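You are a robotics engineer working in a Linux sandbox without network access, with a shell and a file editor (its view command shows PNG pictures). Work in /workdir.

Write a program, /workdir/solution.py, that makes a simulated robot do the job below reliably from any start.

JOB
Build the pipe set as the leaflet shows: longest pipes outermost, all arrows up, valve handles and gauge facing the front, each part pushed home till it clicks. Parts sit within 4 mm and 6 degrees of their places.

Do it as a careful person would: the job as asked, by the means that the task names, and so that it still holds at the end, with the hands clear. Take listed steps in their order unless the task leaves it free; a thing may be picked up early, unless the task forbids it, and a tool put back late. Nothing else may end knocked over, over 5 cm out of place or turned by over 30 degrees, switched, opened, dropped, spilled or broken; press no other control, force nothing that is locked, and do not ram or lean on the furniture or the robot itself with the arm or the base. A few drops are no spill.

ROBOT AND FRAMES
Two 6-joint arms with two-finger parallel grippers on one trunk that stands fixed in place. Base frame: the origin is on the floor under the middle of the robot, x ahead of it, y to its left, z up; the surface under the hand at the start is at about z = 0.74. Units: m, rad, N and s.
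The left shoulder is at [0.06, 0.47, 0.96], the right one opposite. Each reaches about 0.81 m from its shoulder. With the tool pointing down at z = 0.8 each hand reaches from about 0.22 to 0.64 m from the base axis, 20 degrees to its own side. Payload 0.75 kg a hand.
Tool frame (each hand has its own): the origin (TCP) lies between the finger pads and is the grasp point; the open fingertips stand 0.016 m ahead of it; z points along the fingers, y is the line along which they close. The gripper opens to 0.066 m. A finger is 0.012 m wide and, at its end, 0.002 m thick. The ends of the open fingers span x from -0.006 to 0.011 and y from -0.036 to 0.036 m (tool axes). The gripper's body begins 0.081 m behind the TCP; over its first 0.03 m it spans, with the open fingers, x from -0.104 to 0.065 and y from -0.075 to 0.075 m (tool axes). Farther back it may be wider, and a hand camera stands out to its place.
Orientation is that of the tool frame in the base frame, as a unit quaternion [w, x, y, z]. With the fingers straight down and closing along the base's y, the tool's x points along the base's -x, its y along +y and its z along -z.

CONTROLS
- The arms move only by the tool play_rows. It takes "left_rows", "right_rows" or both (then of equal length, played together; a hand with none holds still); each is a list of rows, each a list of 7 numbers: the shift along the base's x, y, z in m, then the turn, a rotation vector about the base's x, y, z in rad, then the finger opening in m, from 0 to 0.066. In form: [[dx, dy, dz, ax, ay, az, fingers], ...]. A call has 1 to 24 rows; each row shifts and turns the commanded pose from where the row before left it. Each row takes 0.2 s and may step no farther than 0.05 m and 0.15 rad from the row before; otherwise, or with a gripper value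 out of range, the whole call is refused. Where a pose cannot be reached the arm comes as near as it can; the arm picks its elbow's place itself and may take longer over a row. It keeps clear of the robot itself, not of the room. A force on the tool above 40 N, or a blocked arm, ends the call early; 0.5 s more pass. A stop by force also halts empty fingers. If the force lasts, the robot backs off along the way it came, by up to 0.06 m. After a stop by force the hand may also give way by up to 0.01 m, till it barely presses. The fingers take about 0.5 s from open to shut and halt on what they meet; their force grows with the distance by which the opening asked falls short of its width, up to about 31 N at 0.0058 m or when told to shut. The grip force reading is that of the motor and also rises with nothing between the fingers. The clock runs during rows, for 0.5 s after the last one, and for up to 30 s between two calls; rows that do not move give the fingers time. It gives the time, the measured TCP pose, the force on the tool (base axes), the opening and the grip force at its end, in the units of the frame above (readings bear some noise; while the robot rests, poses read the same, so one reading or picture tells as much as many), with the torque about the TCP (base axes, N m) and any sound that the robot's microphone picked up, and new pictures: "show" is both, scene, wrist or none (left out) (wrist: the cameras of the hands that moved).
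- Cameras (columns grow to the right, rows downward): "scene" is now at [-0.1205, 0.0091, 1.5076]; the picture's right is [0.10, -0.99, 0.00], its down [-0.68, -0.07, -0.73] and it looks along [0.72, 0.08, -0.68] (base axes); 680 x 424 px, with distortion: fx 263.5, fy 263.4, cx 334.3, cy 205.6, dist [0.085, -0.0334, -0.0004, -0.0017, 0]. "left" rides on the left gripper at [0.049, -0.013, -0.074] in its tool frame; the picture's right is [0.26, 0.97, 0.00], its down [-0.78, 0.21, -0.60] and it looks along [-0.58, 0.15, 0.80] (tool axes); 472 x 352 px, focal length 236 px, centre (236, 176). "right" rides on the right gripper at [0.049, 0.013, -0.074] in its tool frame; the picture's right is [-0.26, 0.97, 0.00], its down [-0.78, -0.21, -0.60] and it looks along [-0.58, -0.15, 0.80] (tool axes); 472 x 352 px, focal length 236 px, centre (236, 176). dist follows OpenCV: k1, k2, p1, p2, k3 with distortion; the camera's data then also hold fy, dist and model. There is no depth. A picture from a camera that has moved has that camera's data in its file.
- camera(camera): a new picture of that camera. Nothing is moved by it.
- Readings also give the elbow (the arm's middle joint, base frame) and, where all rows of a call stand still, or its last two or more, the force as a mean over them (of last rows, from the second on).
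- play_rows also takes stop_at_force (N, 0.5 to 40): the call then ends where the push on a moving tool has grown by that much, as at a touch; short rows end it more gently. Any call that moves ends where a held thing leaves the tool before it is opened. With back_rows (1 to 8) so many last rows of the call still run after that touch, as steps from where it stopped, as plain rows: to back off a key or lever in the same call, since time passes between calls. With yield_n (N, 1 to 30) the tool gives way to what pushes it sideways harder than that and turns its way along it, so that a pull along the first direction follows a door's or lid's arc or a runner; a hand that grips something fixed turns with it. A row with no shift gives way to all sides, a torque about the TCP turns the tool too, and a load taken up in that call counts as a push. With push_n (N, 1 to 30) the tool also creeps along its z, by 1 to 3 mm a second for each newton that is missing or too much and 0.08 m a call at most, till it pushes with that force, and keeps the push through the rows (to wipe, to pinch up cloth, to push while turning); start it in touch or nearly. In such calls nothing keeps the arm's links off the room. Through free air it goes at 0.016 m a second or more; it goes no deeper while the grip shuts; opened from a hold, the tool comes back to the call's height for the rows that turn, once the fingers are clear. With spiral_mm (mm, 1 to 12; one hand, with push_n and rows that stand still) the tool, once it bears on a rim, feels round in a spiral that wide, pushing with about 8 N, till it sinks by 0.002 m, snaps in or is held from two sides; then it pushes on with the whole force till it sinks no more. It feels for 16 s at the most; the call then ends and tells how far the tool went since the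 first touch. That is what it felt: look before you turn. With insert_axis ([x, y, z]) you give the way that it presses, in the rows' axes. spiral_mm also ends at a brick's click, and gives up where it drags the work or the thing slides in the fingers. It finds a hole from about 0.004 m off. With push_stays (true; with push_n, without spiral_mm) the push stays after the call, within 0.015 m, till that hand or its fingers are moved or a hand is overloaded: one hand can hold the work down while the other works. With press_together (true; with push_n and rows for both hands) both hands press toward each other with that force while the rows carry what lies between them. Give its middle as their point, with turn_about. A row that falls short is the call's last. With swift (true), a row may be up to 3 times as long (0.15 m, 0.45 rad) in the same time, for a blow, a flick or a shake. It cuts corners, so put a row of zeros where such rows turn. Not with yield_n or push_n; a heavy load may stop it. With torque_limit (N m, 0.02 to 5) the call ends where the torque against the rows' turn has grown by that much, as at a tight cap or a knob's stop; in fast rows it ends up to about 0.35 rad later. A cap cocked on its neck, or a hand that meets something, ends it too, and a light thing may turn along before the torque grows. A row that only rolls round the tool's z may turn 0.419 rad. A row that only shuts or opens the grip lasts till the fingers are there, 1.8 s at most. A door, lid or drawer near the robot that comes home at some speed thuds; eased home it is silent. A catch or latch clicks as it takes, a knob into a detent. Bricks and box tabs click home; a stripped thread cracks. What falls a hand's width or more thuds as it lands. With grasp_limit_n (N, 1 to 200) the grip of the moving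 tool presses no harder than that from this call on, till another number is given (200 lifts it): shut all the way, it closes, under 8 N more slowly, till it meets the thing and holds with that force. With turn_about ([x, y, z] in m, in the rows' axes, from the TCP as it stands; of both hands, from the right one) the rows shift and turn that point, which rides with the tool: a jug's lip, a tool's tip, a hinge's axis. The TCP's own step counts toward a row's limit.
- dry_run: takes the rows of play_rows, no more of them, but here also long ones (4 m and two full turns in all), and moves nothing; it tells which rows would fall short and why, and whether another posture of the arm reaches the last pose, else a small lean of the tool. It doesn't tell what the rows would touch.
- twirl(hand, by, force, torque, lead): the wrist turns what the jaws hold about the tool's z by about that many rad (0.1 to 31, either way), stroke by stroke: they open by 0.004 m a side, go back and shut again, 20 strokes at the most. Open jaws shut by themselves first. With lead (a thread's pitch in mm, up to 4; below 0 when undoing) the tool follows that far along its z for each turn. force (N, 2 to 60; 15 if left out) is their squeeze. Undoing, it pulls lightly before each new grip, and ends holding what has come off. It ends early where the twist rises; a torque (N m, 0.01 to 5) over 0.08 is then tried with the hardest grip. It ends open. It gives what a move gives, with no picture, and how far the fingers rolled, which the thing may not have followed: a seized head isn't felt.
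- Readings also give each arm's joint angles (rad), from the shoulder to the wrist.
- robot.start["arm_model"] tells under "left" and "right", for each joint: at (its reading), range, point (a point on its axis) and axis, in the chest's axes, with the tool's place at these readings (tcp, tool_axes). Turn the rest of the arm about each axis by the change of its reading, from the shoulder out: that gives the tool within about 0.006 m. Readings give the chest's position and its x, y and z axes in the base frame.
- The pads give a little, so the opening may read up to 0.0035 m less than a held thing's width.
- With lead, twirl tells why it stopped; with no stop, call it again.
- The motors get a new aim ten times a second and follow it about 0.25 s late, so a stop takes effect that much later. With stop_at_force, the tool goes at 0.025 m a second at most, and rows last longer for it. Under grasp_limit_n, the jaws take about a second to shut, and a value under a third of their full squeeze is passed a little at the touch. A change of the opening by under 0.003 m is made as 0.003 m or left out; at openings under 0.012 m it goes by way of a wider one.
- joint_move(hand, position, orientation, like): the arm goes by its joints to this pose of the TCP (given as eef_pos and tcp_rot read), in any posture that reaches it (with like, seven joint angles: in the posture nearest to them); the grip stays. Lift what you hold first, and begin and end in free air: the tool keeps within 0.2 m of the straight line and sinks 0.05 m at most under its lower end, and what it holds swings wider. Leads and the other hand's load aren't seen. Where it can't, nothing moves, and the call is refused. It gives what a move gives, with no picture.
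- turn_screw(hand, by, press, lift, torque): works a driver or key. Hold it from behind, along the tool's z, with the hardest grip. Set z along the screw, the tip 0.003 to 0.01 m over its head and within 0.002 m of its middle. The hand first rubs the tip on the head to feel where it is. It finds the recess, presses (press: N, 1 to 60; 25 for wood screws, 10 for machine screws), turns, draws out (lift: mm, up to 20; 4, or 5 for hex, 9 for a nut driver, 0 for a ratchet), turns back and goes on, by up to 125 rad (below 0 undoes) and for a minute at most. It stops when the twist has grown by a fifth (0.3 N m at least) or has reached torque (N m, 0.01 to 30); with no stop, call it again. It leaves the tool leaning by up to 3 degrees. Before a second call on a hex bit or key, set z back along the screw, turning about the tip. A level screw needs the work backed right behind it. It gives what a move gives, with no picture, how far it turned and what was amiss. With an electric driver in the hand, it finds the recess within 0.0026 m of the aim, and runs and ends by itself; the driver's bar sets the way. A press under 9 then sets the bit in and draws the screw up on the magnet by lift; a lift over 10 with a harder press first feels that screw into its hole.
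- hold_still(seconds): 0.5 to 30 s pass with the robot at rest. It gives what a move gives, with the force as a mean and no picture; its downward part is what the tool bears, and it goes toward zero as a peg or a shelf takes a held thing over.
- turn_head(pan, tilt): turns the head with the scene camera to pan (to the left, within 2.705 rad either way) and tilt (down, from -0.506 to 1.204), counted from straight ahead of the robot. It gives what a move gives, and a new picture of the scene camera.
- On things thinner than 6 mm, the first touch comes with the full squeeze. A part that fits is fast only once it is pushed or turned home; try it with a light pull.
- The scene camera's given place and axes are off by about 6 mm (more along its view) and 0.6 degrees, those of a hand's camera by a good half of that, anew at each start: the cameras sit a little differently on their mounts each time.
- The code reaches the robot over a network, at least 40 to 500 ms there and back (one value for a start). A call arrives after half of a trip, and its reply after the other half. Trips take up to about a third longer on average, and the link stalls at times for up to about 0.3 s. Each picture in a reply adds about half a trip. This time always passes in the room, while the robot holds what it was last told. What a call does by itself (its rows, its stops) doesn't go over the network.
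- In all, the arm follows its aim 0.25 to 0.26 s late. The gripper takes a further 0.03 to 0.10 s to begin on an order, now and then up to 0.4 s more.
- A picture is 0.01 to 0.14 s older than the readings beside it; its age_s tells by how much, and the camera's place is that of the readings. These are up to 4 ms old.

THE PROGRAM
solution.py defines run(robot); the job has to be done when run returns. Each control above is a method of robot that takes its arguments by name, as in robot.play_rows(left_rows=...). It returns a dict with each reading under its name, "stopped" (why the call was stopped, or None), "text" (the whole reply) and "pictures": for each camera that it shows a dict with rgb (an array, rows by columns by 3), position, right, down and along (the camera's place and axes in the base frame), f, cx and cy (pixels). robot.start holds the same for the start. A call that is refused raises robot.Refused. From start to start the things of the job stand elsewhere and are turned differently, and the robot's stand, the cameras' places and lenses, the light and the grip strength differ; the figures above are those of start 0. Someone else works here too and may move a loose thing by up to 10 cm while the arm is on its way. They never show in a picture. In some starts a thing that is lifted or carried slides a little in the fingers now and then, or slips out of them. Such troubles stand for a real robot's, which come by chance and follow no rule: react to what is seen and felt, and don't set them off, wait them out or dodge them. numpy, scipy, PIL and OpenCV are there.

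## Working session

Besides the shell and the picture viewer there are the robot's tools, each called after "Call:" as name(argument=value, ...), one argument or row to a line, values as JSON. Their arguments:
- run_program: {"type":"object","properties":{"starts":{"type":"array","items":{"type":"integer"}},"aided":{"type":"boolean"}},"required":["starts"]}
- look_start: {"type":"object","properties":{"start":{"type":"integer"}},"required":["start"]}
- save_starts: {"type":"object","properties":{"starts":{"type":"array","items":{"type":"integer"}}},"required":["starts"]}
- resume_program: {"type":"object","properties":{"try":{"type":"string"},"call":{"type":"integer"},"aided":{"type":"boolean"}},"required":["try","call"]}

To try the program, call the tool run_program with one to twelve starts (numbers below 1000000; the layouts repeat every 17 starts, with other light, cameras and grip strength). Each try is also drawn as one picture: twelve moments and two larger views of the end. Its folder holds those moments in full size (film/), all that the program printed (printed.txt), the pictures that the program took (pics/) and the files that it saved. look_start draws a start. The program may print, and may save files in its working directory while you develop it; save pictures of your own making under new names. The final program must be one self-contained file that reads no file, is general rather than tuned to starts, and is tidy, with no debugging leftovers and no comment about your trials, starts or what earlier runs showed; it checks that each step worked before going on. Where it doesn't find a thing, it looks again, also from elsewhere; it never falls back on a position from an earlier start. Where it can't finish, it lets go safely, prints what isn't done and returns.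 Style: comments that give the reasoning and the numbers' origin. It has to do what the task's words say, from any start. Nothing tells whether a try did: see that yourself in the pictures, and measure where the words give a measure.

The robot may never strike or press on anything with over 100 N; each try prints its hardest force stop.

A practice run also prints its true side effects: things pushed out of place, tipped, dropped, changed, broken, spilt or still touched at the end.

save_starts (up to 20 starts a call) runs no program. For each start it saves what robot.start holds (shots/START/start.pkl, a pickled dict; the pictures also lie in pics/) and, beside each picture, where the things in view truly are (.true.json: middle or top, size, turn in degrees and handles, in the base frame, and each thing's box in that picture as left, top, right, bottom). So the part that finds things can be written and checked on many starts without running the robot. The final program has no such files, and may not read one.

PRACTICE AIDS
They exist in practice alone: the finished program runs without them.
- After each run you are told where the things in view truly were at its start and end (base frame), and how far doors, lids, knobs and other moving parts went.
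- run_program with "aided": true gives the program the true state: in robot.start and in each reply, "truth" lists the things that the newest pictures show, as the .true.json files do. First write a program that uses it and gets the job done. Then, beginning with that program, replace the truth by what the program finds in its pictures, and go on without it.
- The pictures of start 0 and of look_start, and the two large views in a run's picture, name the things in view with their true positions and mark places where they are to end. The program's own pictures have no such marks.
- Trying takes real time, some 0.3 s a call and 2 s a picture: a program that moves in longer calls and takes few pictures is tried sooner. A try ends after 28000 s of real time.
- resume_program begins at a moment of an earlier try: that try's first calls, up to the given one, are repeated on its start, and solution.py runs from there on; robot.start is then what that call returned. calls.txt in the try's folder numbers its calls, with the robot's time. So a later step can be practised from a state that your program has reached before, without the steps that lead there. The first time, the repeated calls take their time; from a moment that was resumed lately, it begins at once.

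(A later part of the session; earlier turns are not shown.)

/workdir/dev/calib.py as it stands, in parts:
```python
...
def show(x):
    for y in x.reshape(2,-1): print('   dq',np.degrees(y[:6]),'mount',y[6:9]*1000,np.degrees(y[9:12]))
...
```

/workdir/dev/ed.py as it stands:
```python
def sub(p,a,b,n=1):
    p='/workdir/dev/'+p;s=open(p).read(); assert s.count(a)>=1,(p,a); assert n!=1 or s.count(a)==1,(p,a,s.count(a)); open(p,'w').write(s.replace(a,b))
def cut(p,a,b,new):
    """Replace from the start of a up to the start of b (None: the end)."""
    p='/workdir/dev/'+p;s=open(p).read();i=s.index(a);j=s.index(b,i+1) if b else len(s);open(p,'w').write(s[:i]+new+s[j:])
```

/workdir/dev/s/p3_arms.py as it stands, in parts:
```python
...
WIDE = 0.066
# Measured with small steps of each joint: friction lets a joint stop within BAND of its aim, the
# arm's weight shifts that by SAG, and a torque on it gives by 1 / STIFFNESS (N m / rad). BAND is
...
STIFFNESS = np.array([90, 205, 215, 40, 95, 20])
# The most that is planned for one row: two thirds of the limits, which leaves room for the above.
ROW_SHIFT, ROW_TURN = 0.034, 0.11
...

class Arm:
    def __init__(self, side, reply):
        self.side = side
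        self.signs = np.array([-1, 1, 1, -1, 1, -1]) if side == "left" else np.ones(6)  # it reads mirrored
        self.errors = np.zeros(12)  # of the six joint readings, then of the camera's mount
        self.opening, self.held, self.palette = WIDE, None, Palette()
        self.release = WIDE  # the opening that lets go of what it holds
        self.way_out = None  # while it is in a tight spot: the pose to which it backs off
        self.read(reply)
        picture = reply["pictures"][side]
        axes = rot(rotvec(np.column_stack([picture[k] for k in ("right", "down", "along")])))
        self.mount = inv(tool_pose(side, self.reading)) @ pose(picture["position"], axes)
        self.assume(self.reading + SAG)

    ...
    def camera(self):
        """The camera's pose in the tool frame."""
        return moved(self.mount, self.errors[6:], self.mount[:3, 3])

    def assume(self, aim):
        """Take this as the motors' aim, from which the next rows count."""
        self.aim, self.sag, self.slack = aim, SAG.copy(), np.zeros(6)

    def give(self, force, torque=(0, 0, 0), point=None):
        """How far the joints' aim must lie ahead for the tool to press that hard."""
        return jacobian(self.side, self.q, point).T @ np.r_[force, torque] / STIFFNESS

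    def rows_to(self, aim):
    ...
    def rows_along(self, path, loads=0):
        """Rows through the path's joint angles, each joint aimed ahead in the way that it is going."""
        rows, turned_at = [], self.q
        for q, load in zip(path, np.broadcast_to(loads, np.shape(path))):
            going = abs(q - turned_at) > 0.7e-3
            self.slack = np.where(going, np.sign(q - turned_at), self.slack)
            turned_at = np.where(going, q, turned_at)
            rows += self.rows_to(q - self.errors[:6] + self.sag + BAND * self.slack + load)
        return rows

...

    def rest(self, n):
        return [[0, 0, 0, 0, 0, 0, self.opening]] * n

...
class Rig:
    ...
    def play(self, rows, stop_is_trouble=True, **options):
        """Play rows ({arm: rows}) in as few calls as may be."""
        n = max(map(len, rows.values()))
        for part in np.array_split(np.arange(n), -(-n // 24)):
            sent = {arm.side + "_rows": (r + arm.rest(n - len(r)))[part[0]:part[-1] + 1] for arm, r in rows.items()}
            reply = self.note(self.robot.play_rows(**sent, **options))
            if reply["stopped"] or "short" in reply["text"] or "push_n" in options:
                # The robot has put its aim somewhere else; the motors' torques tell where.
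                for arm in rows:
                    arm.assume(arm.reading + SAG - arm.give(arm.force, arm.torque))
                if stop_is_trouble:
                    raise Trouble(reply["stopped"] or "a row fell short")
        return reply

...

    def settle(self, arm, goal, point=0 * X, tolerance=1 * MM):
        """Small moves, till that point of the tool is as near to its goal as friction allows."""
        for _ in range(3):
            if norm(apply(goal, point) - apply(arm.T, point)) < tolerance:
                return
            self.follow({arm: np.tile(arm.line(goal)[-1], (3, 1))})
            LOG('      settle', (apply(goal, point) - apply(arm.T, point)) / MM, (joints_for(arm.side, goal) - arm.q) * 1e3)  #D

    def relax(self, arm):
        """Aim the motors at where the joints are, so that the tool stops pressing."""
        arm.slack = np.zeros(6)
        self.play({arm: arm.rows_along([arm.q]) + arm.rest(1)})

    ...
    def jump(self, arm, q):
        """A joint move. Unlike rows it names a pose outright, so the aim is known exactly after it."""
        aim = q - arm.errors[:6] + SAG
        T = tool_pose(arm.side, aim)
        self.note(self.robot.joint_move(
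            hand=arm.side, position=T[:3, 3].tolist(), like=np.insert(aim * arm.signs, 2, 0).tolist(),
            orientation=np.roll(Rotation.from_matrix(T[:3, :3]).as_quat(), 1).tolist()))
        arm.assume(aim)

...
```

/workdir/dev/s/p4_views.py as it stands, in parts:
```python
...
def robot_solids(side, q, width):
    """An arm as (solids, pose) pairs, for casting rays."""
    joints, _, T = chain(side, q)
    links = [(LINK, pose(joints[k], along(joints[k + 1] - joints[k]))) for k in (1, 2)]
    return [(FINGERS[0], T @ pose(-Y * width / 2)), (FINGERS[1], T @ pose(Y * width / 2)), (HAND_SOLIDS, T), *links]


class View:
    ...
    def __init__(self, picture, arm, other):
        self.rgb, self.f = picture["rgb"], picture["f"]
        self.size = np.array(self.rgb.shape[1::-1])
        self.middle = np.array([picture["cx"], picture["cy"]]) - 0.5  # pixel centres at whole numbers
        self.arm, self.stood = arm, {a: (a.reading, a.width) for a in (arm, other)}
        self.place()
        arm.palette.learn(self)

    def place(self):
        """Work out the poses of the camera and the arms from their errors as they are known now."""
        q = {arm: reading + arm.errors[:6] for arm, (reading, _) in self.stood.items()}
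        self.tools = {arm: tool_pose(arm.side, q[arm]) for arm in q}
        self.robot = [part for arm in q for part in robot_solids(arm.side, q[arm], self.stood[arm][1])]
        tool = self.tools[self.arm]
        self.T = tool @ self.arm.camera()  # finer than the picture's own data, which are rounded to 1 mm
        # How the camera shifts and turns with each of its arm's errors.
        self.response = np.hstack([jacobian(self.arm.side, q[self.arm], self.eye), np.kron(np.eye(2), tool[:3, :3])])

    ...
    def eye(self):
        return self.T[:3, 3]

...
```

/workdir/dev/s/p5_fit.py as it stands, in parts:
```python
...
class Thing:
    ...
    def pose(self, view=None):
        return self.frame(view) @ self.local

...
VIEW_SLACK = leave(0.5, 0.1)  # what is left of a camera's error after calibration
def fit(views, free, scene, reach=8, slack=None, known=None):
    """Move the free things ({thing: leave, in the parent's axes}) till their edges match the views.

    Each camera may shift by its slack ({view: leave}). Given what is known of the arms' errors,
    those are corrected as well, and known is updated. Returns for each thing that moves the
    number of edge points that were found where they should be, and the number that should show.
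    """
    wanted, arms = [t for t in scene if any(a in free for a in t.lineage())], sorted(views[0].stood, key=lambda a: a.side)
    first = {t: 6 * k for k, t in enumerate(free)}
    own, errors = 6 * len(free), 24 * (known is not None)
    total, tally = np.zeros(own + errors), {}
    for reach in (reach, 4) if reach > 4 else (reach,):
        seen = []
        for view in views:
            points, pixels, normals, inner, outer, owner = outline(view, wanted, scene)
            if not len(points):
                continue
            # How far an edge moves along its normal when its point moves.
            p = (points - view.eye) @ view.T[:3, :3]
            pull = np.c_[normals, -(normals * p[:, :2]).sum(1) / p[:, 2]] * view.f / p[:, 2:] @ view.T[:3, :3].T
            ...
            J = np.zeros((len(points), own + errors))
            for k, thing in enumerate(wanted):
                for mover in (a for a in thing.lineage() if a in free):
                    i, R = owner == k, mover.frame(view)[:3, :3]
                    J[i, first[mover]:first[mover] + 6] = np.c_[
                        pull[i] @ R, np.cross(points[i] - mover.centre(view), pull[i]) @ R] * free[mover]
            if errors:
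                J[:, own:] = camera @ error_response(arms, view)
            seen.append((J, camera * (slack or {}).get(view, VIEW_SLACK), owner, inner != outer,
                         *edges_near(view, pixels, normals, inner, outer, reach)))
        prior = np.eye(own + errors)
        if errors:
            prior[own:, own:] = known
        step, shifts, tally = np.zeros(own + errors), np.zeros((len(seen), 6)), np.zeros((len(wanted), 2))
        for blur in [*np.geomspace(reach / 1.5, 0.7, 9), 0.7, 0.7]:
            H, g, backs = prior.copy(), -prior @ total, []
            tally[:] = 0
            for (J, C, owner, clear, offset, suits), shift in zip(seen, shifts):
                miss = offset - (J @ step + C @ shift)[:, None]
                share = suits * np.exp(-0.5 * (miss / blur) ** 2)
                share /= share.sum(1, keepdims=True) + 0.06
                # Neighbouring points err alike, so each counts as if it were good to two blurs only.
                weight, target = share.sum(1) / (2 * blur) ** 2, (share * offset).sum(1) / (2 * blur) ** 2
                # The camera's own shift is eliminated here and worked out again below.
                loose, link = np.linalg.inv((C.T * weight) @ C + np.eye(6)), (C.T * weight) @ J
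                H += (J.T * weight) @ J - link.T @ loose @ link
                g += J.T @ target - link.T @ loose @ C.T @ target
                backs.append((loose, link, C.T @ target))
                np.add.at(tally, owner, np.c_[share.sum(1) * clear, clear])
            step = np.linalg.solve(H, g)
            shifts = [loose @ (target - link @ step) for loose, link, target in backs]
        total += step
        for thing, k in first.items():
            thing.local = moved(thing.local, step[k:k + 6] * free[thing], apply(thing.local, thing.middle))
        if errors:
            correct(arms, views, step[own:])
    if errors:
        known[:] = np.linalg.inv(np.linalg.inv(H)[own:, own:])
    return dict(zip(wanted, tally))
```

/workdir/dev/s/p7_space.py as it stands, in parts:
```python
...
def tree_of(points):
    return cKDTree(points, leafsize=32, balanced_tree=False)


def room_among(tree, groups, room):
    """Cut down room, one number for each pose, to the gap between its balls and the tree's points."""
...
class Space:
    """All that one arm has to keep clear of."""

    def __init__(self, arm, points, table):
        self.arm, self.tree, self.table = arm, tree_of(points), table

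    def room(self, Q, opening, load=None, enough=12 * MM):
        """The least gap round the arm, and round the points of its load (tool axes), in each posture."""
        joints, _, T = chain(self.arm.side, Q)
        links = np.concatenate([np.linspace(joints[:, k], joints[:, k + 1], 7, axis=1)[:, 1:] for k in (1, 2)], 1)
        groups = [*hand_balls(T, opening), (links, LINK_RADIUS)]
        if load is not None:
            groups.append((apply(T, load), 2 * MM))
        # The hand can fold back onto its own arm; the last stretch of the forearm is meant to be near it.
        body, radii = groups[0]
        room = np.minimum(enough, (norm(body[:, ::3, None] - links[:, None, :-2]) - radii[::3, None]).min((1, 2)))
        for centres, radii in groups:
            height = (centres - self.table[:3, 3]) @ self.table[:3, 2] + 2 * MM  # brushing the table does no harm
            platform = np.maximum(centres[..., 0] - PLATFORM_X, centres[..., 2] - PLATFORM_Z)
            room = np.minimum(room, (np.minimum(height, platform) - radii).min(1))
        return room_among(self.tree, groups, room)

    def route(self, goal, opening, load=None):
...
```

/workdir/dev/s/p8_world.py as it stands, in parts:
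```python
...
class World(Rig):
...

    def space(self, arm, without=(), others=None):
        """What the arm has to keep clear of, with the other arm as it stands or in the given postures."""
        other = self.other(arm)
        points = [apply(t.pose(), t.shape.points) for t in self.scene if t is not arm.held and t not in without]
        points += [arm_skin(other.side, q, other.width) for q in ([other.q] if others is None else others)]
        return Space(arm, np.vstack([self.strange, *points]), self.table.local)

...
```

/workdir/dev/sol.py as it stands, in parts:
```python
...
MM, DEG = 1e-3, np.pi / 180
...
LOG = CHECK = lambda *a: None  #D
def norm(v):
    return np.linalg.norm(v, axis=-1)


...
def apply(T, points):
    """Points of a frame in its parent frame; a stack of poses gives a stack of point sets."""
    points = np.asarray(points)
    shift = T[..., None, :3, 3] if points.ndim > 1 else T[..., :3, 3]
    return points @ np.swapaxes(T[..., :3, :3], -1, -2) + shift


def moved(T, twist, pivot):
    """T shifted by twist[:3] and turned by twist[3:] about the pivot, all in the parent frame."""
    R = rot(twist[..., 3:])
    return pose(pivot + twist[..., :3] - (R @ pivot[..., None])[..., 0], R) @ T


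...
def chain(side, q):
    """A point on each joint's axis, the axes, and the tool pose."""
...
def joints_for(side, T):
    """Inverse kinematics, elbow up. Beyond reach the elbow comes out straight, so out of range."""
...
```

View /workdir/v/a.png

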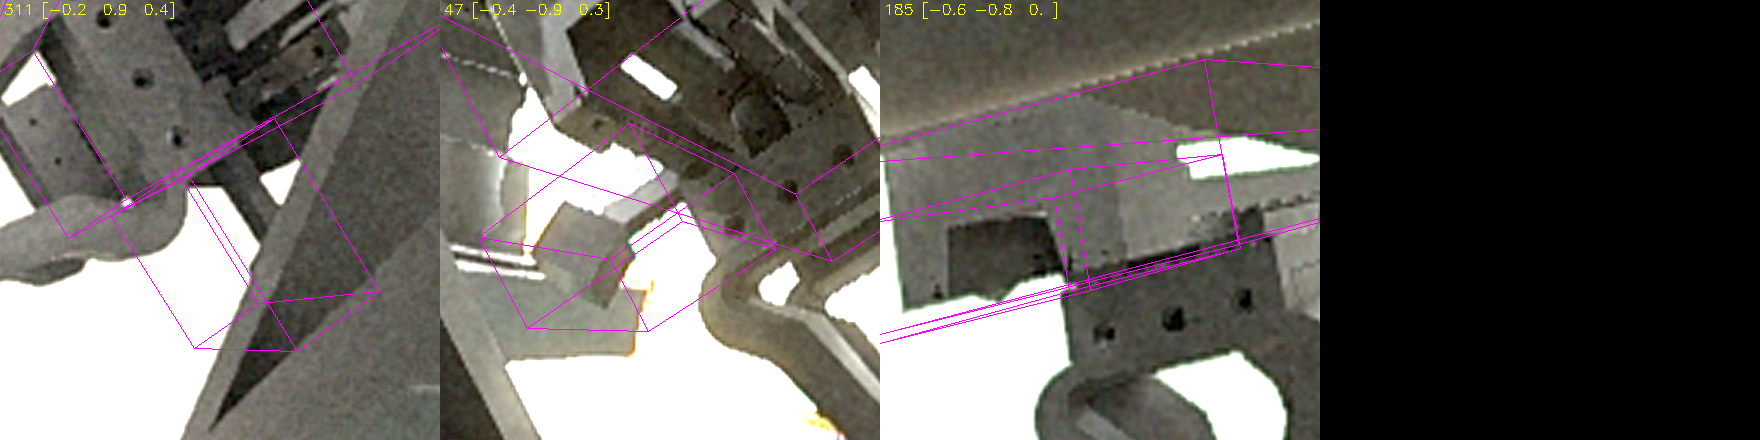

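```bash
cd /workdir/dev && python3 - <<'E'
from ed import sub,cut
# ---- lag model
cut('s/p3_arms.py','# Measured with small steps','# The most that is planned','''# Fitted to where the joints come to rest after moves in free air. A joint stops short of its aim
# by its sag and by its band of friction; the second rows are per N m of the arm's own weight on it.
# The bands are taken on the low side, so that corrections close in rather than swing.
SAG = np.array([(0, -3, -3.5, -1, -0.5, 0), (0, -2.4, -1.2, -12.5, -11.6, -8.9)]) * 1e-3
BAND = np.array([(4.2, 1.5, 6, 1.5, 1, 3), (0, 1.35, 0, 2, 0, 0)]) * 1e-3
STIFFNESS = np.array([90, 205, 215, 40, 95, 20])  # N m / rad
''')
sub('s/p3_arms.py','''class Arm:
''','''def lag(side, q, going=0):
    """How far each joint's aim must lie from q, for joints that are going up (1), down (-1) or neither."""
    origins, axes, T = chain(side, q)
    # Rough masses of the upper arm, the forearm and the hand, and how many joints bear each.
    lumps = ((0.8, origins[1:3].mean(0), 2), (0.7, origins[2:4].mean(0), 3), (0.9, apply(T, (-0.015, 0, -0.12)), 6))
    weight = sum((np.cross(at - origins, -9.8 * mass * Z) * axes).sum(1) * (np.arange(6) < n) for mass, at, n in lumps)
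    return SAG[0] + SAG[1] * weight + going * (BAND[0] + BAND[1] * abs(weight))


class Arm:
''')
sub('s/p3_arms.py',"self.assume(self.reading + SAG)","self.assume(self.reading + lag(side, self.q))")
sub('s/p3_arms.py',"self.aim, self.sag, self.slack = aim, SAG.copy(), np.zeros(6)","self.aim, self.bias, self.going = aim, np.zeros(6), np.zeros(6)")
cut('s/p3_arms.py',"            going = abs(q - turned_at)","    def rest(self","""            moves = abs(q - turned_at) > 0.7e-3
            self.going = np.where(moves, np.sign(q - turned_at), self.going)
            turned_at = np.where(moves, q, turned_at)
            rows += self.rows_to(q - self.errors[:6] + lag(self.side, q, self.going) + self.bias + load)
        return rows

    def learn(self, wanted):
        \"\"\"Allow from now on for half of what a move in free air missed by.\"\"\"
        self.bias = np.clip(self.bias + np.clip(0.5 * (wanted - self.q), -0.004, 0.004), -0.02, 0.02)

""")
sub('s/p3_arms.py',"arm.assume(arm.reading + SAG - arm.give(arm.force, arm.torque))","arm.assume(arm.reading + lag(arm.side, arm.q) - arm.give(arm.force, arm.torque))")
sub('s/p3_arms.py',"arm.slack = np.zeros(6)","arm.going = np.zeros(6)")
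sub('s/p3_arms.py',"aim = q - arm.errors[:6] + SAG","aim = q - arm.errors[:6] + lag(arm.side, q)")
sub('s/p3_arms.py',"""            LOG('      settle', (apply(goal, point) - apply(arm.T, point)) / MM, (joints_for(arm.side, goal) - arm.q) * 1e3)  #D
""","")
sub('s/p3_arms.py','''    def settle(self, arm, goal, point=0 * X, tolerance=1 * MM):
        """Small moves, till that point of the tool is as near to its goal as friction allows."""
        for _ in range(3):
            if norm(apply(goal, point) - apply(arm.T, point)) < tolerance:''','''    def settle(self, arm, goal):
        """Small moves, till the tool is about as near to its goal as friction allows."""
        for _ in range(3):
            if norm(goal[:3, 3] - arm.T[:3, 3]) < 1.2 * MM:''')
# ---- view shift
sub('s/p4_views.py',"""        self.place()
        arm.palette.learn(self)""","""        self.shift = np.zeros(6)  # what its own hand is off by beyond that, about the camera
        self.place()
        arm.palette.learn(self)""")
sub('s/p4_views.py',"""        self.robot = [part for arm in q for part in robot_solids(arm.side, q[arm], self.stood[arm][1])]
        tool = self.tools[self.arm]
""","""        off = moved(np.eye(4), self.shift, apply(self.tools[self.arm], self.arm.camera()[:3, 3]))
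        self.robot = [(solids, off @ T if arm is self.arm else T)
                      for arm in q for solids, T in robot_solids(arm.side, q[arm], self.stood[arm][1])]
        tool = self.tools[self.arm] = off @ self.tools[self.arm]
""")
sub('s/p5_fit.py',"""    Each camera may shift by its slack ({view: leave}). Given what is known of the arms' errors,
    those are corrected as well, and known is updated. Returns for each thing that moves the
    number of edge points that were found where they should be, and the number that should show.
""","""    Each camera may shift a little; one that is given a slack of its own ({view: leave}) stays
    shifted. Given what is known of the arms' errors, those are corrected as well, and known is
    updated. Returns for each thing that moves the number of edge points that were found where
    they should be, and the number that should show.
""")
sub('s/p5_fit.py',"    total, tally = np.zeros(own + errors), {}\n","    total, tally, slack = np.zeros(own + errors), {}, slack or {}\n")
sub('s/p5_fit.py',"seen.append((J, camera * (slack or {}).get(view, VIEW_SLACK), owner, inner != outer,","seen.append((view, slack.get(view, VIEW_SLACK), J, camera, owner, inner != outer,")
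sub('s/p5_fit.py',"""            for (J, C, owner, clear, offset, suits), shift in zip(seen, shifts):
""","""            for (view, scale, J, camera, owner, clear, offset, suits), shift in zip(seen, shifts):
                C = camera * scale
""")
sub('s/p5_fit.py',"""                H += (J.T * weight) @ J - link.T @ loose @ link
                g += J.T @ target - link.T @ loose @ C.T @ target
                backs.append((loose, link, C.T @ target))
""","""                drag = C.T @ target - view.shift * scale / (scale ** 2 + 1e-12)
                H += (J.T * weight) @ J - link.T @ loose @ link
                g += J.T @ target - link.T @ loose @ drag
                backs.append((loose, link, drag))
""")
sub('s/p5_fit.py',"""            shifts = [loose @ (target - link @ step) for loose, link, target in backs]
        total += step
""","""            shifts = [loose @ (drag - link @ step) for loose, link, drag in backs]
        total += step
        for (view, scale, *_), shift in zip(seen, shifts):
            if view in slack:
                view.shift = view.shift + shift * scale
                view.place()
""")
# ---- brush
sub('s/p7_space.py','''    """All that one arm has to keep clear of."""

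    def __init__(self, arm, points, table):
        self.arm, self.tree, self.table = arm, tree_of(points), table
''','''    """All that one arm has to keep clear of. Where nothing else helps, the margins to things shrink by brush."""

    def __init__(self, arm, points, table, brush):
        self.arm, self.tree, self.table, self.brush = arm, tree_of(points), table, brush
''')
sub('s/p7_space.py',"        return room_among(self.tree, groups, room)\n","        return room_among(self.tree, [(centres, radii - self.brush) for centres, radii in groups], room)\n")
sub('s/p8_world.py',"def space(self, arm, without=(), others=None):","def space(self, arm, without=(), others=None, brush=0):")
sub('s/p8_world.py',"return Space(arm, np.vstack([self.strange, *points]), self.table.local)","""# Until a lost board is found again, it could be anywhere.
        floor = pose((self.board.local is None) * self.board.height(self.things) * Z) @ self.table.local
        return Space(arm, np.vstack([self.strange, *points]), floor, brush)""")
E
grep -n "sites\|turns" s/p9_grips.py s/pb_job.py | head -30
```

```text
s/p9_grips.py:26:    sites: list = ()            # to grip: (middle, axis, width, cost, turns about the axis), in mm
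s/p9_grips.py:39:        for (middle, axis, width, cost, turns), depth in itertools.product(self.sites, (4, 11)):
s/p9_grips.py:40:            R = tool_axes(np.array(turns if self.front else [0])[:, None], TURNS - 165 * DEG).reshape(-1, 3, 3)
s/pb_job.py:19:    sites = on_axis(*((h, 2 * PIPE_RADIUS, ((h - 0.6 * length) / 35) ** 2) for h in range(length - 12, 20, -11)))
s/pb_job.py:20:    return Part(name, shape, tape, sites=sites, base=base, seat=pose(np.array(seat) * MM))
s/pb_job.py:34:    def fitting(name, shape, key, base, sites, front=False):
s/pb_job.py:35:        return Part(name, shape, key, front, sites=sites, base=base, seat=pose(top_of(base) * MM))
s/pb_job.py:42:                   sites=on_axis((6, 29, 0), (8, 29, 0.2)), base=riser, seat=pose(COVER_FOOT * MM * Z),
```

```bash
cd /workdir && wc -l dev/s/*.py && cat dev/s/p1_maths.py dev/s/p2_shapes.py
```

```text
   157 dev/s/p1_maths.py
   286 dev/s/p2_shapes.py
   209 dev/s/p3_arms.py
   180 dev/s/p4_views.py
   169 dev/s/p5_fit.py
   235 dev/s/p6_find.py
   127 dev/s/p7_space.py
   106 dev/s/p8_world.py
   204 dev/s/p9_grips.py
   256 dev/s/pa_work.py
    73 dev/s/pb_job.py
  2002 total
import itertools
from dataclasses import dataclass
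from functools import cached_property

import cv2
import numpy as np
from scipy.ndimage import binary_erosion
from scipy.sparse.csgraph import dijkstra
from scipy.spatial import ConvexHull, cKDTree
from scipy.spatial.transform import Rotation

# ----------------------------------------------------------------------------------------------
# Poses. A pose is a 4 x 4 matrix; the helpers also take stacks of them. Units: m, rad, N.
# ----------------------------------------------------------------------------------------------

MM, DEG = 1e-3, np.pi / 180
X, Y, Z = np.eye(3)
RNG = np.random.default_rng(0)
LOG = CHECK = lambda *a: None  #D


def norm(v):
    return np.linalg.norm(v, axis=-1)


def unit(v):
    return v / (norm(v)[..., None] + 1e-12)


def rot(v):
    """Rotation vector to matrix."""
    v = np.asarray(v, float)
    return Rotation.from_rotvec(v.reshape(-1, 3)).as_matrix().reshape(v.shape + (3,))


def rotvec(R):
    return Rotation.from_matrix(R.reshape(-1, 3, 3)).as_rotvec().reshape(R.shape[:-1])


def spin(axis, angle):
    """Rotation about the coordinate axis number 0, 1 or 2."""
    R = np.zeros(np.shape(angle) + (3, 3))
    j, k = (axis + 1) % 3, (axis + 2) % 3
    R[..., axis, axis] = 1
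    R[..., j, j] = R[..., k, k] = np.cos(angle)
    R[..., k, j] = np.sin(angle)
    R[..., j, k] = -R[..., k, j]
    return R


def along(axis):
    """A rotation that takes z to the given direction."""
    z = unit(np.asarray(axis, float))
    x = unit(np.cross(Y if abs(z[1]) < 0.9 else Z, z))
    return np.column_stack([x, np.cross(z, x), z])


def pose(p=(0, 0, 0), R=np.eye(3)):
    T = np.zeros(np.broadcast_shapes(np.shape(p)[:-1], np.shape(R)[:-2]) + (4, 4))
    T[..., :3, :3], T[..., :3, 3], T[..., 3, 3] = R, p, 1
    return T


def inv(T):
    R = np.swapaxes(T[..., :3, :3], -1, -2)
    return pose(-(R @ T[..., :3, 3:])[..., 0], R)


def apply(T, points):
    """Points of a frame in its parent frame; a stack of poses gives a stack of point sets."""
    points = np.asarray(points)
    shift = T[..., None, :3, 3] if points.ndim > 1 else T[..., :3, 3]
    return points @ np.swapaxes(T[..., :3, :3], -1, -2) + shift


def moved(T, twist, pivot):
    """T shifted by twist[:3] and turned by twist[3:] about the pivot, all in the parent frame."""
    R = rot(twist[..., 3:])
    return pose(pivot + twist[..., :3] - (R @ pivot[..., None])[..., 0], R) @ T


def angle_between(a, b):
    return np.arccos(np.clip((unit(a) * unit(b)).sum(-1), -1, 1))


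def turn_between(a, b):
    """The least turn, as a rotation vector, that takes direction a to b."""
    return unit(np.cross(a, b)) * angle_between(a, b)[..., None]


def thinned(points, gap):
    """Indices that keep one point in each cube of that size."""
    return np.unique(np.floor(points / gap).astype(int) @ [1, 1 << 20, 1 << 40], return_index=True)[1]


# ----------------------------------------------------------------------------------------------
# Kinematics. The lengths and ranges are those of robot.start["arm_model"]. Joints: waist,
# shoulder, elbow, forearm roll, wrist pitch, hand roll.
# ----------------------------------------------------------------------------------------------

SHOULDER = {"left": np.array([0.06, 0.47, 0.96]), "right": np.array([0.06, -0.47, 0.96])}
UPPER_ARM, FOREARM, HAND = np.array([0.06, 0, 0.3]), 0.3, 0.1997
FLANGE_TO_TOOL = spin(1, np.pi / 2)
# Rows are Cartesian, and the arm tracks them badly with a straight wrist or elbow. So the wrist
# pitch stays on its positive side and the elbow a little bent.
Q_LOW = np.array([-1.7, -1.5, 0.42, -2.9, 0.30, -2.9])
Q_HIGH = np.array([1.7, 1.15, 2.95, 2.9, 2.10, 2.9])


def chain(side, q):
    """A point on each joint's axis, the axes, and the tool pose."""
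    q = np.moveaxis(np.asarray(q), -1, 0)
    R, frames = np.eye(3), []
    for axis, angle in zip((2, 1, 1, 0, 1, 0), (q[0], q[1], q[2] - np.pi / 2, q[3], q[4], q[5])):
        R = R @ spin(axis, angle)
        frames.append((R, R[..., axis]))
    elbow = SHOULDER[side] + frames[1][0] @ UPPER_ARM
    wrist = elbow + FOREARM * frames[3][1]
    shoulder = np.broadcast_to(SHOULDER[side], elbow.shape)
    return (np.stack([shoulder, shoulder, elbow, wrist, wrist, wrist], -2),
            np.stack([axis for _, axis in frames], -2),
            pose(wrist + HAND * R[..., 0], R @ FLANGE_TO_TOOL))


def tool_pose(side, q):
    return chain(side, q)[2]


def jacobian(side, q, point=None):
    """How a point of the tool (the TCP if none is given) shifts and turns with each joint."""
    origins, axes, T = chain(side, q)
    lever = (T[:3, 3] if point is None else point) - origins
    return np.hstack([np.cross(axes, lever), axes]).T


def joints_for(side, T):
    """Inverse kinematics, elbow up. Beyond reach the elbow comes out straight, so out of range."""
    R = T[..., :3, :3] @ FLANGE_TO_TOOL.T
    w = T[..., :3, 3] - HAND * R[..., 0] - SHOULDER[side]
    a, b, d = norm(UPPER_ARM), FOREARM, norm(w)
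    waist = np.arctan2(w[..., 1], w[..., 0])
    lean = np.arccos(w[..., 2] / d) - np.arccos(np.clip((a * a + d * d - b * b) / (2 * a * d), -1, 1))
    shoulder = lean - np.arctan2(UPPER_ARM[0], UPPER_ARM[2])
    elbow = lean + np.arccos(np.clip((d * d - a * a - b * b) / (2 * a * b), -1, 1)) - shoulder
    M = np.swapaxes(spin(2, waist) @ spin(1, shoulder + elbow - np.pi / 2), -1, -2) @ R
    return np.stack([waist, shoulder, elbow, np.arctan2(M[..., 1, 0], -M[..., 2, 0]),
                     np.arccos(np.clip(M[..., 0, 0], -1, 1)), np.arctan2(M[..., 0, 1], M[..., 0, 2])], -1)


def leeway(q):
    """How far the nearest joint is from the end of its range; below 0 the pose is out of reach."""
    return np.minimum(q - Q_LOW, Q_HIGH - q).min(-1)


def tool_axes(azimuth, pitch):
    """Fingers leaning from straight down by pitch towards the azimuth, closing level, camera below."""
    return spin(2, azimuth) @ spin(1, np.pi - np.asarray(pitch))
# ----------------------------------------------------------------------------------------------
# Shapes. Everything is made of turned and of convex solids, given in mm as measured in close-up
# pictures. They serve to recognise things, to fit their edges and to keep clear of them.
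# ----------------------------------------------------------------------------------------------

TABLE, WOOD, WHITE, COPPER, RED, BLUE, YELLOW, GREY, BORE, ROBOT, OTHER = range(11)


class Lathe:
    """A turned solid. Rows: from z, to z, radius there, radius here, material."""

    def __init__(self, rows, at=(0, 0, 0), axis=Z):
        self.T = pose(np.array(at) * MM, along(axis))
        rows = np.array(rows, float)
        self.z0, self.z1, self.r0, self.r1 = rows[:, :4].T * MM
        self.material = rows[:, 4].astype(int)
        self.slope = (self.r1 - self.r0) / (self.z1 - self.z0)
        low, high = self.z0.min(), self.z1.max()
        self.centre = apply(self.T, Z * (low + high) / 2)
        self.radius = np.hypot((high - low) / 2, max(self.r0.max(), self.r1.max()))
        self.circles = sorted(set(zip(np.r_[self.z0, self.z1], np.r_[self.r0, self.r1])))

    def cast(self, eye, rays):
        """Distance and material of the first hit of each ray."""
        o, d = (eye - self.T[:3, 3]) @ self.T[:3, :3], rays @ self.T[:3, :3]
        dz, r = d[:, 2:] + 1e-12, self.r0 + self.slope * (o[2] - self.z0)
        dd, od, oo = (d[:, :2] ** 2).sum(1)[:, None], (d[:, :2] @ o[:2])[:, None], o[:2] @ o[:2]
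        a, b = dd - (self.slope * dz) ** 2, od - r * self.slope * dz
        disc = b * b - a * (oo - r * r)
        t = (-b - np.sqrt(np.maximum(disc, 0))) / (a + 1e-15)
        z = o[2] + t * dz
        t = np.where((disc > 0) & (z >= self.z0) & (z <= self.z1) & (t > 0), t, np.inf)
        cap = (np.where(dz > 0, self.z0, self.z1) - o[2]) / dz
        on_cap = (oo + 2 * cap * od + cap * cap * dd < np.where(dz > 0, self.r0, self.r1) ** 2) & (cap > 0)
        t = np.where(on_cap, cap, t)
        return t.min(1), self.material[t.argmin(1)]

    def edges(self, eye, gap):
        """Points and tangents of all rims, and of the flanks as they are seen from the eye."""
        o, points, tangents = (eye - self.T[:3, 3]) @ self.T[:3, :3], [], []
        for z, r in self.circles:
            out = ring(r, gap)
            points.append(r * out + z * Z)
            tangents.append(out[:, [1, 0, 2]] * [-1, 1, 0])
        for z0, z1, r0, slope in zip(self.z0, self.z1, self.r0, self.slope):
            cosine, h = (r0 + slope * (o[2] - z0)) / (norm(o[:2]) + 1e-9), spread(z1 - z0, gap)
            for sign in (-1, 1) if abs(cosine) < 1 else ():
                out = spin(2, np.arctan2(o[1], o[0]) + sign * np.arccos(cosine))[:, 0]
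                points.append(r0 * out + z0 * Z + np.outer(h, slope * out + Z))
                tangents.append(np.outer(np.ones(len(h)), unit(slope * out + Z)))
        return apply(self.T, np.vstack(points)), np.vstack(tangents) @ self.T[:3, :3].T

    def skin(self, gap):
        """Points and normals all over each row, hidden ones included, and their materials."""
        found = []
        for z0, z1, r0, r1, slope, material in zip(self.z0, self.z1, self.r0, self.r1, self.slope, self.material):
            hoops = [(z0 + h, r0 + slope * h, 1, -slope) for h in spread(z1 - z0, gap, 1)]
            hoops += [(z, r, 0, up) for z, rim, up in ((z0, r0, -1), (z1, r1, 1)) for r in rim - spread(rim, gap)]
            for z, r, outward, up in hoops:
                out = ring(r, gap)
                found.append(np.c_[r * out + z * Z, unit(outward * out + up * Z), np.full(len(out), material)])
        found = np.vstack(found)
        return apply(self.T, found[:, :3]), found[:, 3:6] @ self.T[:3, :3].T, found[:, 6].astype(int)

    def contains(self, points):
        p = apply(inv(self.T), points)
        r, z = norm(p[:, :2])[:, None], p[:, 2:]
        return ((z > self.z0) & (z < self.z1) & (r < self.r0 + self.slope * (z - self.z0))).any(1)


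class Hull:
    """The convex solid spanned by its corners."""

    def __init__(self, corners, material):
        self.corners, self.material = np.array(corners, float) * MM, material
        hull = ConvexHull(self.corners)
        self.planes, face = np.unique(hull.equations.round(7), axis=0, return_inverse=True)
        self.triangles, self.normals = self.corners[hull.simplices], hull.equations[:, :3]
        face = face.ravel()
        self.lines = [np.delete(self.triangles[i], k, 0) for i, beside in enumerate(hull.neighbors)
                      for k, j in enumerate(beside) if face[i] < face[j]]
        self.centre = self.corners.mean(0)
        self.radius = norm(self.corners - self.centre).max()

    def cast(self, eye, rays):
        rate = rays @ self.planes[:, :3].T + 1e-12
        t = -(self.planes[:, :3] @ eye + self.planes[:, 3]) / rate
        enter, leave = np.where(rate < 0, t, -np.inf).max(1), np.where(rate > 0, t, np.inf).min(1)
        return np.where((enter < leave) & (enter > 0), enter, np.inf), np.full(len(rays), self.material)

    def edges(self, eye, gap):
        found = [(a + np.outer(h, unit(b - a)), np.outer(np.ones(len(h)), unit(b - a)))
                 for a, b in self.lines for h in [spread(norm(b - a), gap)]]
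        return tuple(np.vstack(x) for x in zip(*found))

    def skin(self, gap):
        points, normals = [], []
        for (a, b, c), normal in zip(self.triangles, self.normals):
            u, v = np.meshgrid(*(spread(norm(e), gap / 2, 1) / norm(e) for e in (b - a, c - a)))
            p = (a + u[..., None] * (b - a) + v[..., None] * (c - a))[u + v <= 1]
            points.append(p[thinned(p, gap)])
            normals.append(np.tile(normal, (len(points[-1]), 1)))
        return np.vstack(points), np.vstack(normals), np.full(sum(map(len, points)), self.material)

    def contains(self, points):
        return (points @ self.planes[:, :3].T + self.planes[:, 3] < 0).all(1)


def spread(length, gap, at_least=0):
    """Evenly spread places along a length, about a gap apart."""
    n = max(round(length / gap), at_least)
    return (np.arange(n) + 0.5) * length / max(n, 1)


def ring(radius, gap):
    """Outward directions round a circle, about a gap apart."""
    return spin(2, spread(2 * np.pi, gap / radius, 3))[..., 0]


def box(x, y, z, material):
    return Hull(list(itertools.product(x, y, z)), material)


def cast(eye, rays, things):
    """Distance, material and index of the first thing that each ray hits. Things: (solids, pose)."""
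    depth, material, which = np.full(len(rays), 9.0), np.full(len(rays), TABLE), np.full(len(rays), -1)
    for k, (solids, T) in enumerate(things):
        o, d = (eye - T[:3, 3]) @ T[:3, :3], rays @ T[:3, :3]
        centres, radii = np.array([s.centre for s in solids]) - o, np.array([s.radius for s in solids])
        near = (centres @ d.T) ** 2 > ((centres ** 2).sum(1) - radii ** 2)[:, None]
        for solid, i in zip(solids, map(np.flatnonzero, near)):
            if len(i):
                t, m = solid.cast(o, d[i])
                first = t < depth[i]
                depth[i[first]], material[i[first]], which[i[first]] = t[first], m[first], k
    return depth, material, which


SKIN_GAP = 2.5


class Shape:
    """Solids, with points on their common surface.

    Twins are the turns (rotation vectors) after which it looks much the same. A half turn about
    the axis flip changes next to nothing in its outline; signs may name the spot (a box, in mm)
    in which arrow heads or a dial tell those two ways apart.
    """

    def __init__(self, solids, twins=(), flip=None, signs=None):
        self.solids, self.flip, self.signs = solids, None, None
        points, normals, materials = (np.concatenate(x) for x in zip(*(s.skin(SKIN_GAP * MM) for s in solids)))
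        bare = ~np.any([s.contains(points + normals * 0.02 * MM) for s in solids], 0)
        self.points, self.normals, self.materials = points[bare], normals[bare], materials[bare]
        self.centre = (self.points.min(0) + self.points.max(0)) / 2
        self.radius, self.area = norm(self.points - self.centre).max(), bare.sum() * SKIN_GAP ** 2
        self.twins = [self.turned(turn) for turn in twins]
        if flip is not None:
            self.flip = self.turned(np.pi * flip)
        if signs:
            marked = box(*signs, OTHER).contains(self.points)
            self.signs, self.sign_normals = self.points[marked], self.normals[marked]

    def turned(self, turn):
        return moved(np.eye(4), np.r_[0, 0, 0, turn], self.centre * Z)


PIPE_RADIUS = 7.5
DEPTH = 27     # how far a pipe is in a socket when it has clicked
BEND = 38      # from a socket's mouth to the middle of its tee or elbow
PITCH = 90     # from one socket of the board to the next
RUN_Y, RUN_Z = 5, 37  # the axis of the pipe runs on the board


def socket(mouth, inward, length=27.5, nut=WHITE):
    """A push-fit end: dark bore, collet, ribbed nut, and the fitting's body as far as length."""
    rows = [(-0.05, 0, 7.7, 7.7, BORE), (0, 2, 11, 11, WHITE), (2, 2.8, 9.7, 9.7, WHITE),
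            (2.8, 11, 10.8, 14.4, nut), (11, 24.5, 14.8, 14.8, nut), (24.5, 27.5, 13.7, 13.7, WHITE)]
    return Lathe(rows + [(27.5, length, 11.3, 11.3, WHITE)] * (length > 27.5), mouth, inward)


def knee(at):
    """The ball at the corner of an elbow."""
    z = np.array([-11.2, -8, -3, 3, 8, 11.2])
    r = np.sqrt(11.3 ** 2 - z ** 2)
    return Lathe(np.c_[z[:-1], z[1:], r[:-1], r[1:], np.full(5, WHITE)], at)


def rod(start, end, radius, material):
    axis = np.subtract(end, start)
    return Lathe([(0, norm(axis), radius, radius, material)], start, axis)


def board_solids():
    """x runs from HOT to COLD, and the labels are at the front, which is -y."""
    solids = [box((-205, 205), (-50, 50), (0, 18), WOOD)]
    for side, colour in ((-1, RED), (1, BLUE)):
        def run(x, z=RUN_Z):
            return side * x, RUN_Y, z
        solids += [box((side * 25, side * 155), (-45, -23), (18, 18.2), colour), knee(run(45)),
                   socket(run(45 + BEND), -side * X, BEND), socket(run(135 - BEND), side * X, BEND),
                   socket(run(135 + BEND), -side * X, BEND), rod(run(83), run(97), PIPE_RADIUS, COPPER),
                   rod(run(173), run(205), PIPE_RADIUS, COPPER)]
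        solids += [socket(run(x, RUN_Z + BEND), -Z, BEND) for x in (45, 135)]
        solids += [Hull([(side * x + dx, RUN_Y + s * y, z) for dx in (-5, 5) for s in (-1, 1)
                         for y, z in ((9.5, 18), (9.5, 41), (4, 46.5))], WHITE) for x in (90, 186)]
    return solids


def pipe_solids(length, body, tape):
    r, cuts = PIPE_RADIUS, (0, length - 51, length - 30, length)
    bore = 6.8 if body == COPPER else 5.3
    return [Lathe([(a, b, r, r, m) for a, b, m in zip(cuts, cuts[1:], (body, tape, body))]
                  + [(-0.05, length + 0.05, bore, bore, BORE)])]


def cover_solids(colour):
    return [Lathe([(0, 7.5, 14.2, 14.2, colour), (7.5, 13, 14.2, 11.2, colour), (-0.05, 13.05, 7.9, 7.9, BORE)])]


def valve_solids(colour):
    head, shaft = [(-9.5, 42), (9.5, 42), (0, 56)], list(itertools.product((-4.3, 4.3), (20, 42)))
    return [socket((0, 0, 0), Z, 38), socket((0, 0, 76), -Z, 38), rod((0, 0, 38), (0, -17, 38), 8, WHITE),
            *(Hull([(x, y, z) for x, z in outline for y in (-24, -17)], colour) for outline in (head, shaft))]


def check_valve_solids():
    return [socket((0, 0, 0), Z, 30), socket((0, 0, 82), -Z, 30), rod((0, 0, 30), (0, 0, 52), 11.4, YELLOW)]


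def gauge_solids():
    return [socket((0, 0, 0), Z, 33), Lathe([(33, 43, 9.5, 9.5, YELLOW), (43, 54, 6, 6, YELLOW)]),
            rod((0, -12.5, 77.3), (0, 11.5, 77.3), 24.1, WHITE)]


def plug_solids():
    return [Lathe([(0, 30, PIPE_RADIUS, PIPE_RADIUS, GREY), (30, 48, 9.4, 9.4, GREY)])]


def bridge_solids():
    solids = [rod((-7, 0, BEND), (7, 0, BEND), PIPE_RADIUS, COPPER)]
    for side, colour in ((-1, RED), (1, BLUE)):
        solids += [socket((side * 45, 0, 0), Z, BEND, colour), socket((side * 7, 0, BEND), side * X, BEND),
                   knee((side * 45, 0, BEND))]
    return solids


def pipe_stand_solids():
    return [box((-98, 98), (-55.5, 55.5), (0, 26), WOOD)]


def peg_board_solids():
    pegs = ((-72, -42), (-3.5, -42), (64, -42), (-73, 42), (16, 42), (75, 42))
    return [box((-100, 100), (-67.5, 67.5), (0, 12), WOOD), *(rod((*p, 12), (*p, 32), 6, WOOD) for p in pegs)]


# A finger, by slices along the tool's z: z, x from, x to, and how far its inner and outer faces
# lie beyond half the opening. From the task's figures and the other hand's view of it.
FINGER = np.array([(16, -1, 8, 0, 2), (0, -7, 12, 0.5, 9), (-17.5, -14, 16, 2, 17), (-37.5, -24, 24, 4.5, 25),
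                   (-52, -29, 28, 6, 28), (-72, -23, 21, 6, 28)])
# The rest of the hand as boxes: cross bar, motor, the big and the small camera, wrist.
HAND_BOXES = [((-37, 21), (-76, 76), (-96, -72)), ((-42, 14), (-24, 24), (-135, -96)),
              ((-122, -42), (-26, 26), (-138, -96)), ((21, 63), (-25, 25), (-92, -70)),
              ((-26, 26), (-26, 26), (-205, -135))]
FINGERS = [[Hull([(x, side * y, z) for z, *s in FINGER for x in s[:2] for y in s[2:]], ROBOT)] for side in (-1, 1)]
HAND_SOLIDS = [box(*b, ROBOT) for b in HAND_BOXES]


def finger_balls():
    """Balls (centre, radius) that fill the finger on the +y side."""
    balls = []
    for z in (14.5, 11, 7, 2, -4, -11, -19, -29, -41, -54, -66):
        x0, x1, y0, y1 = (np.interp(-z, -FINGER[:, 0], FINGER[:, k]) for k in range(1, 5))
        r = (y1 - y0) / 2
        balls += [(x, y0 + r, z, r) for x in np.linspace(x0 + 0.8 * r, x1 - 0.8 * r, 3)]
    return np.array(balls) * MM


def box_balls(sides):
    """Balls that fill a box, a little proud of its faces so as to cover most of its corners."""
    r = min(b - a for a, b in sides) / 2
    grid = [np.linspace(a + r, b - r, int(np.ceil((b - a - 2 * r) / (1.5 * r))) + 1) for a, b in sides]
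    return np.array([(*c, 1.2 * r) for c in itertools.product(*grid)]) * MM


FINGER_BALLS, BODY_BALLS = finger_balls(), np.vstack([box_balls(b) for b in HAND_BOXES])
```

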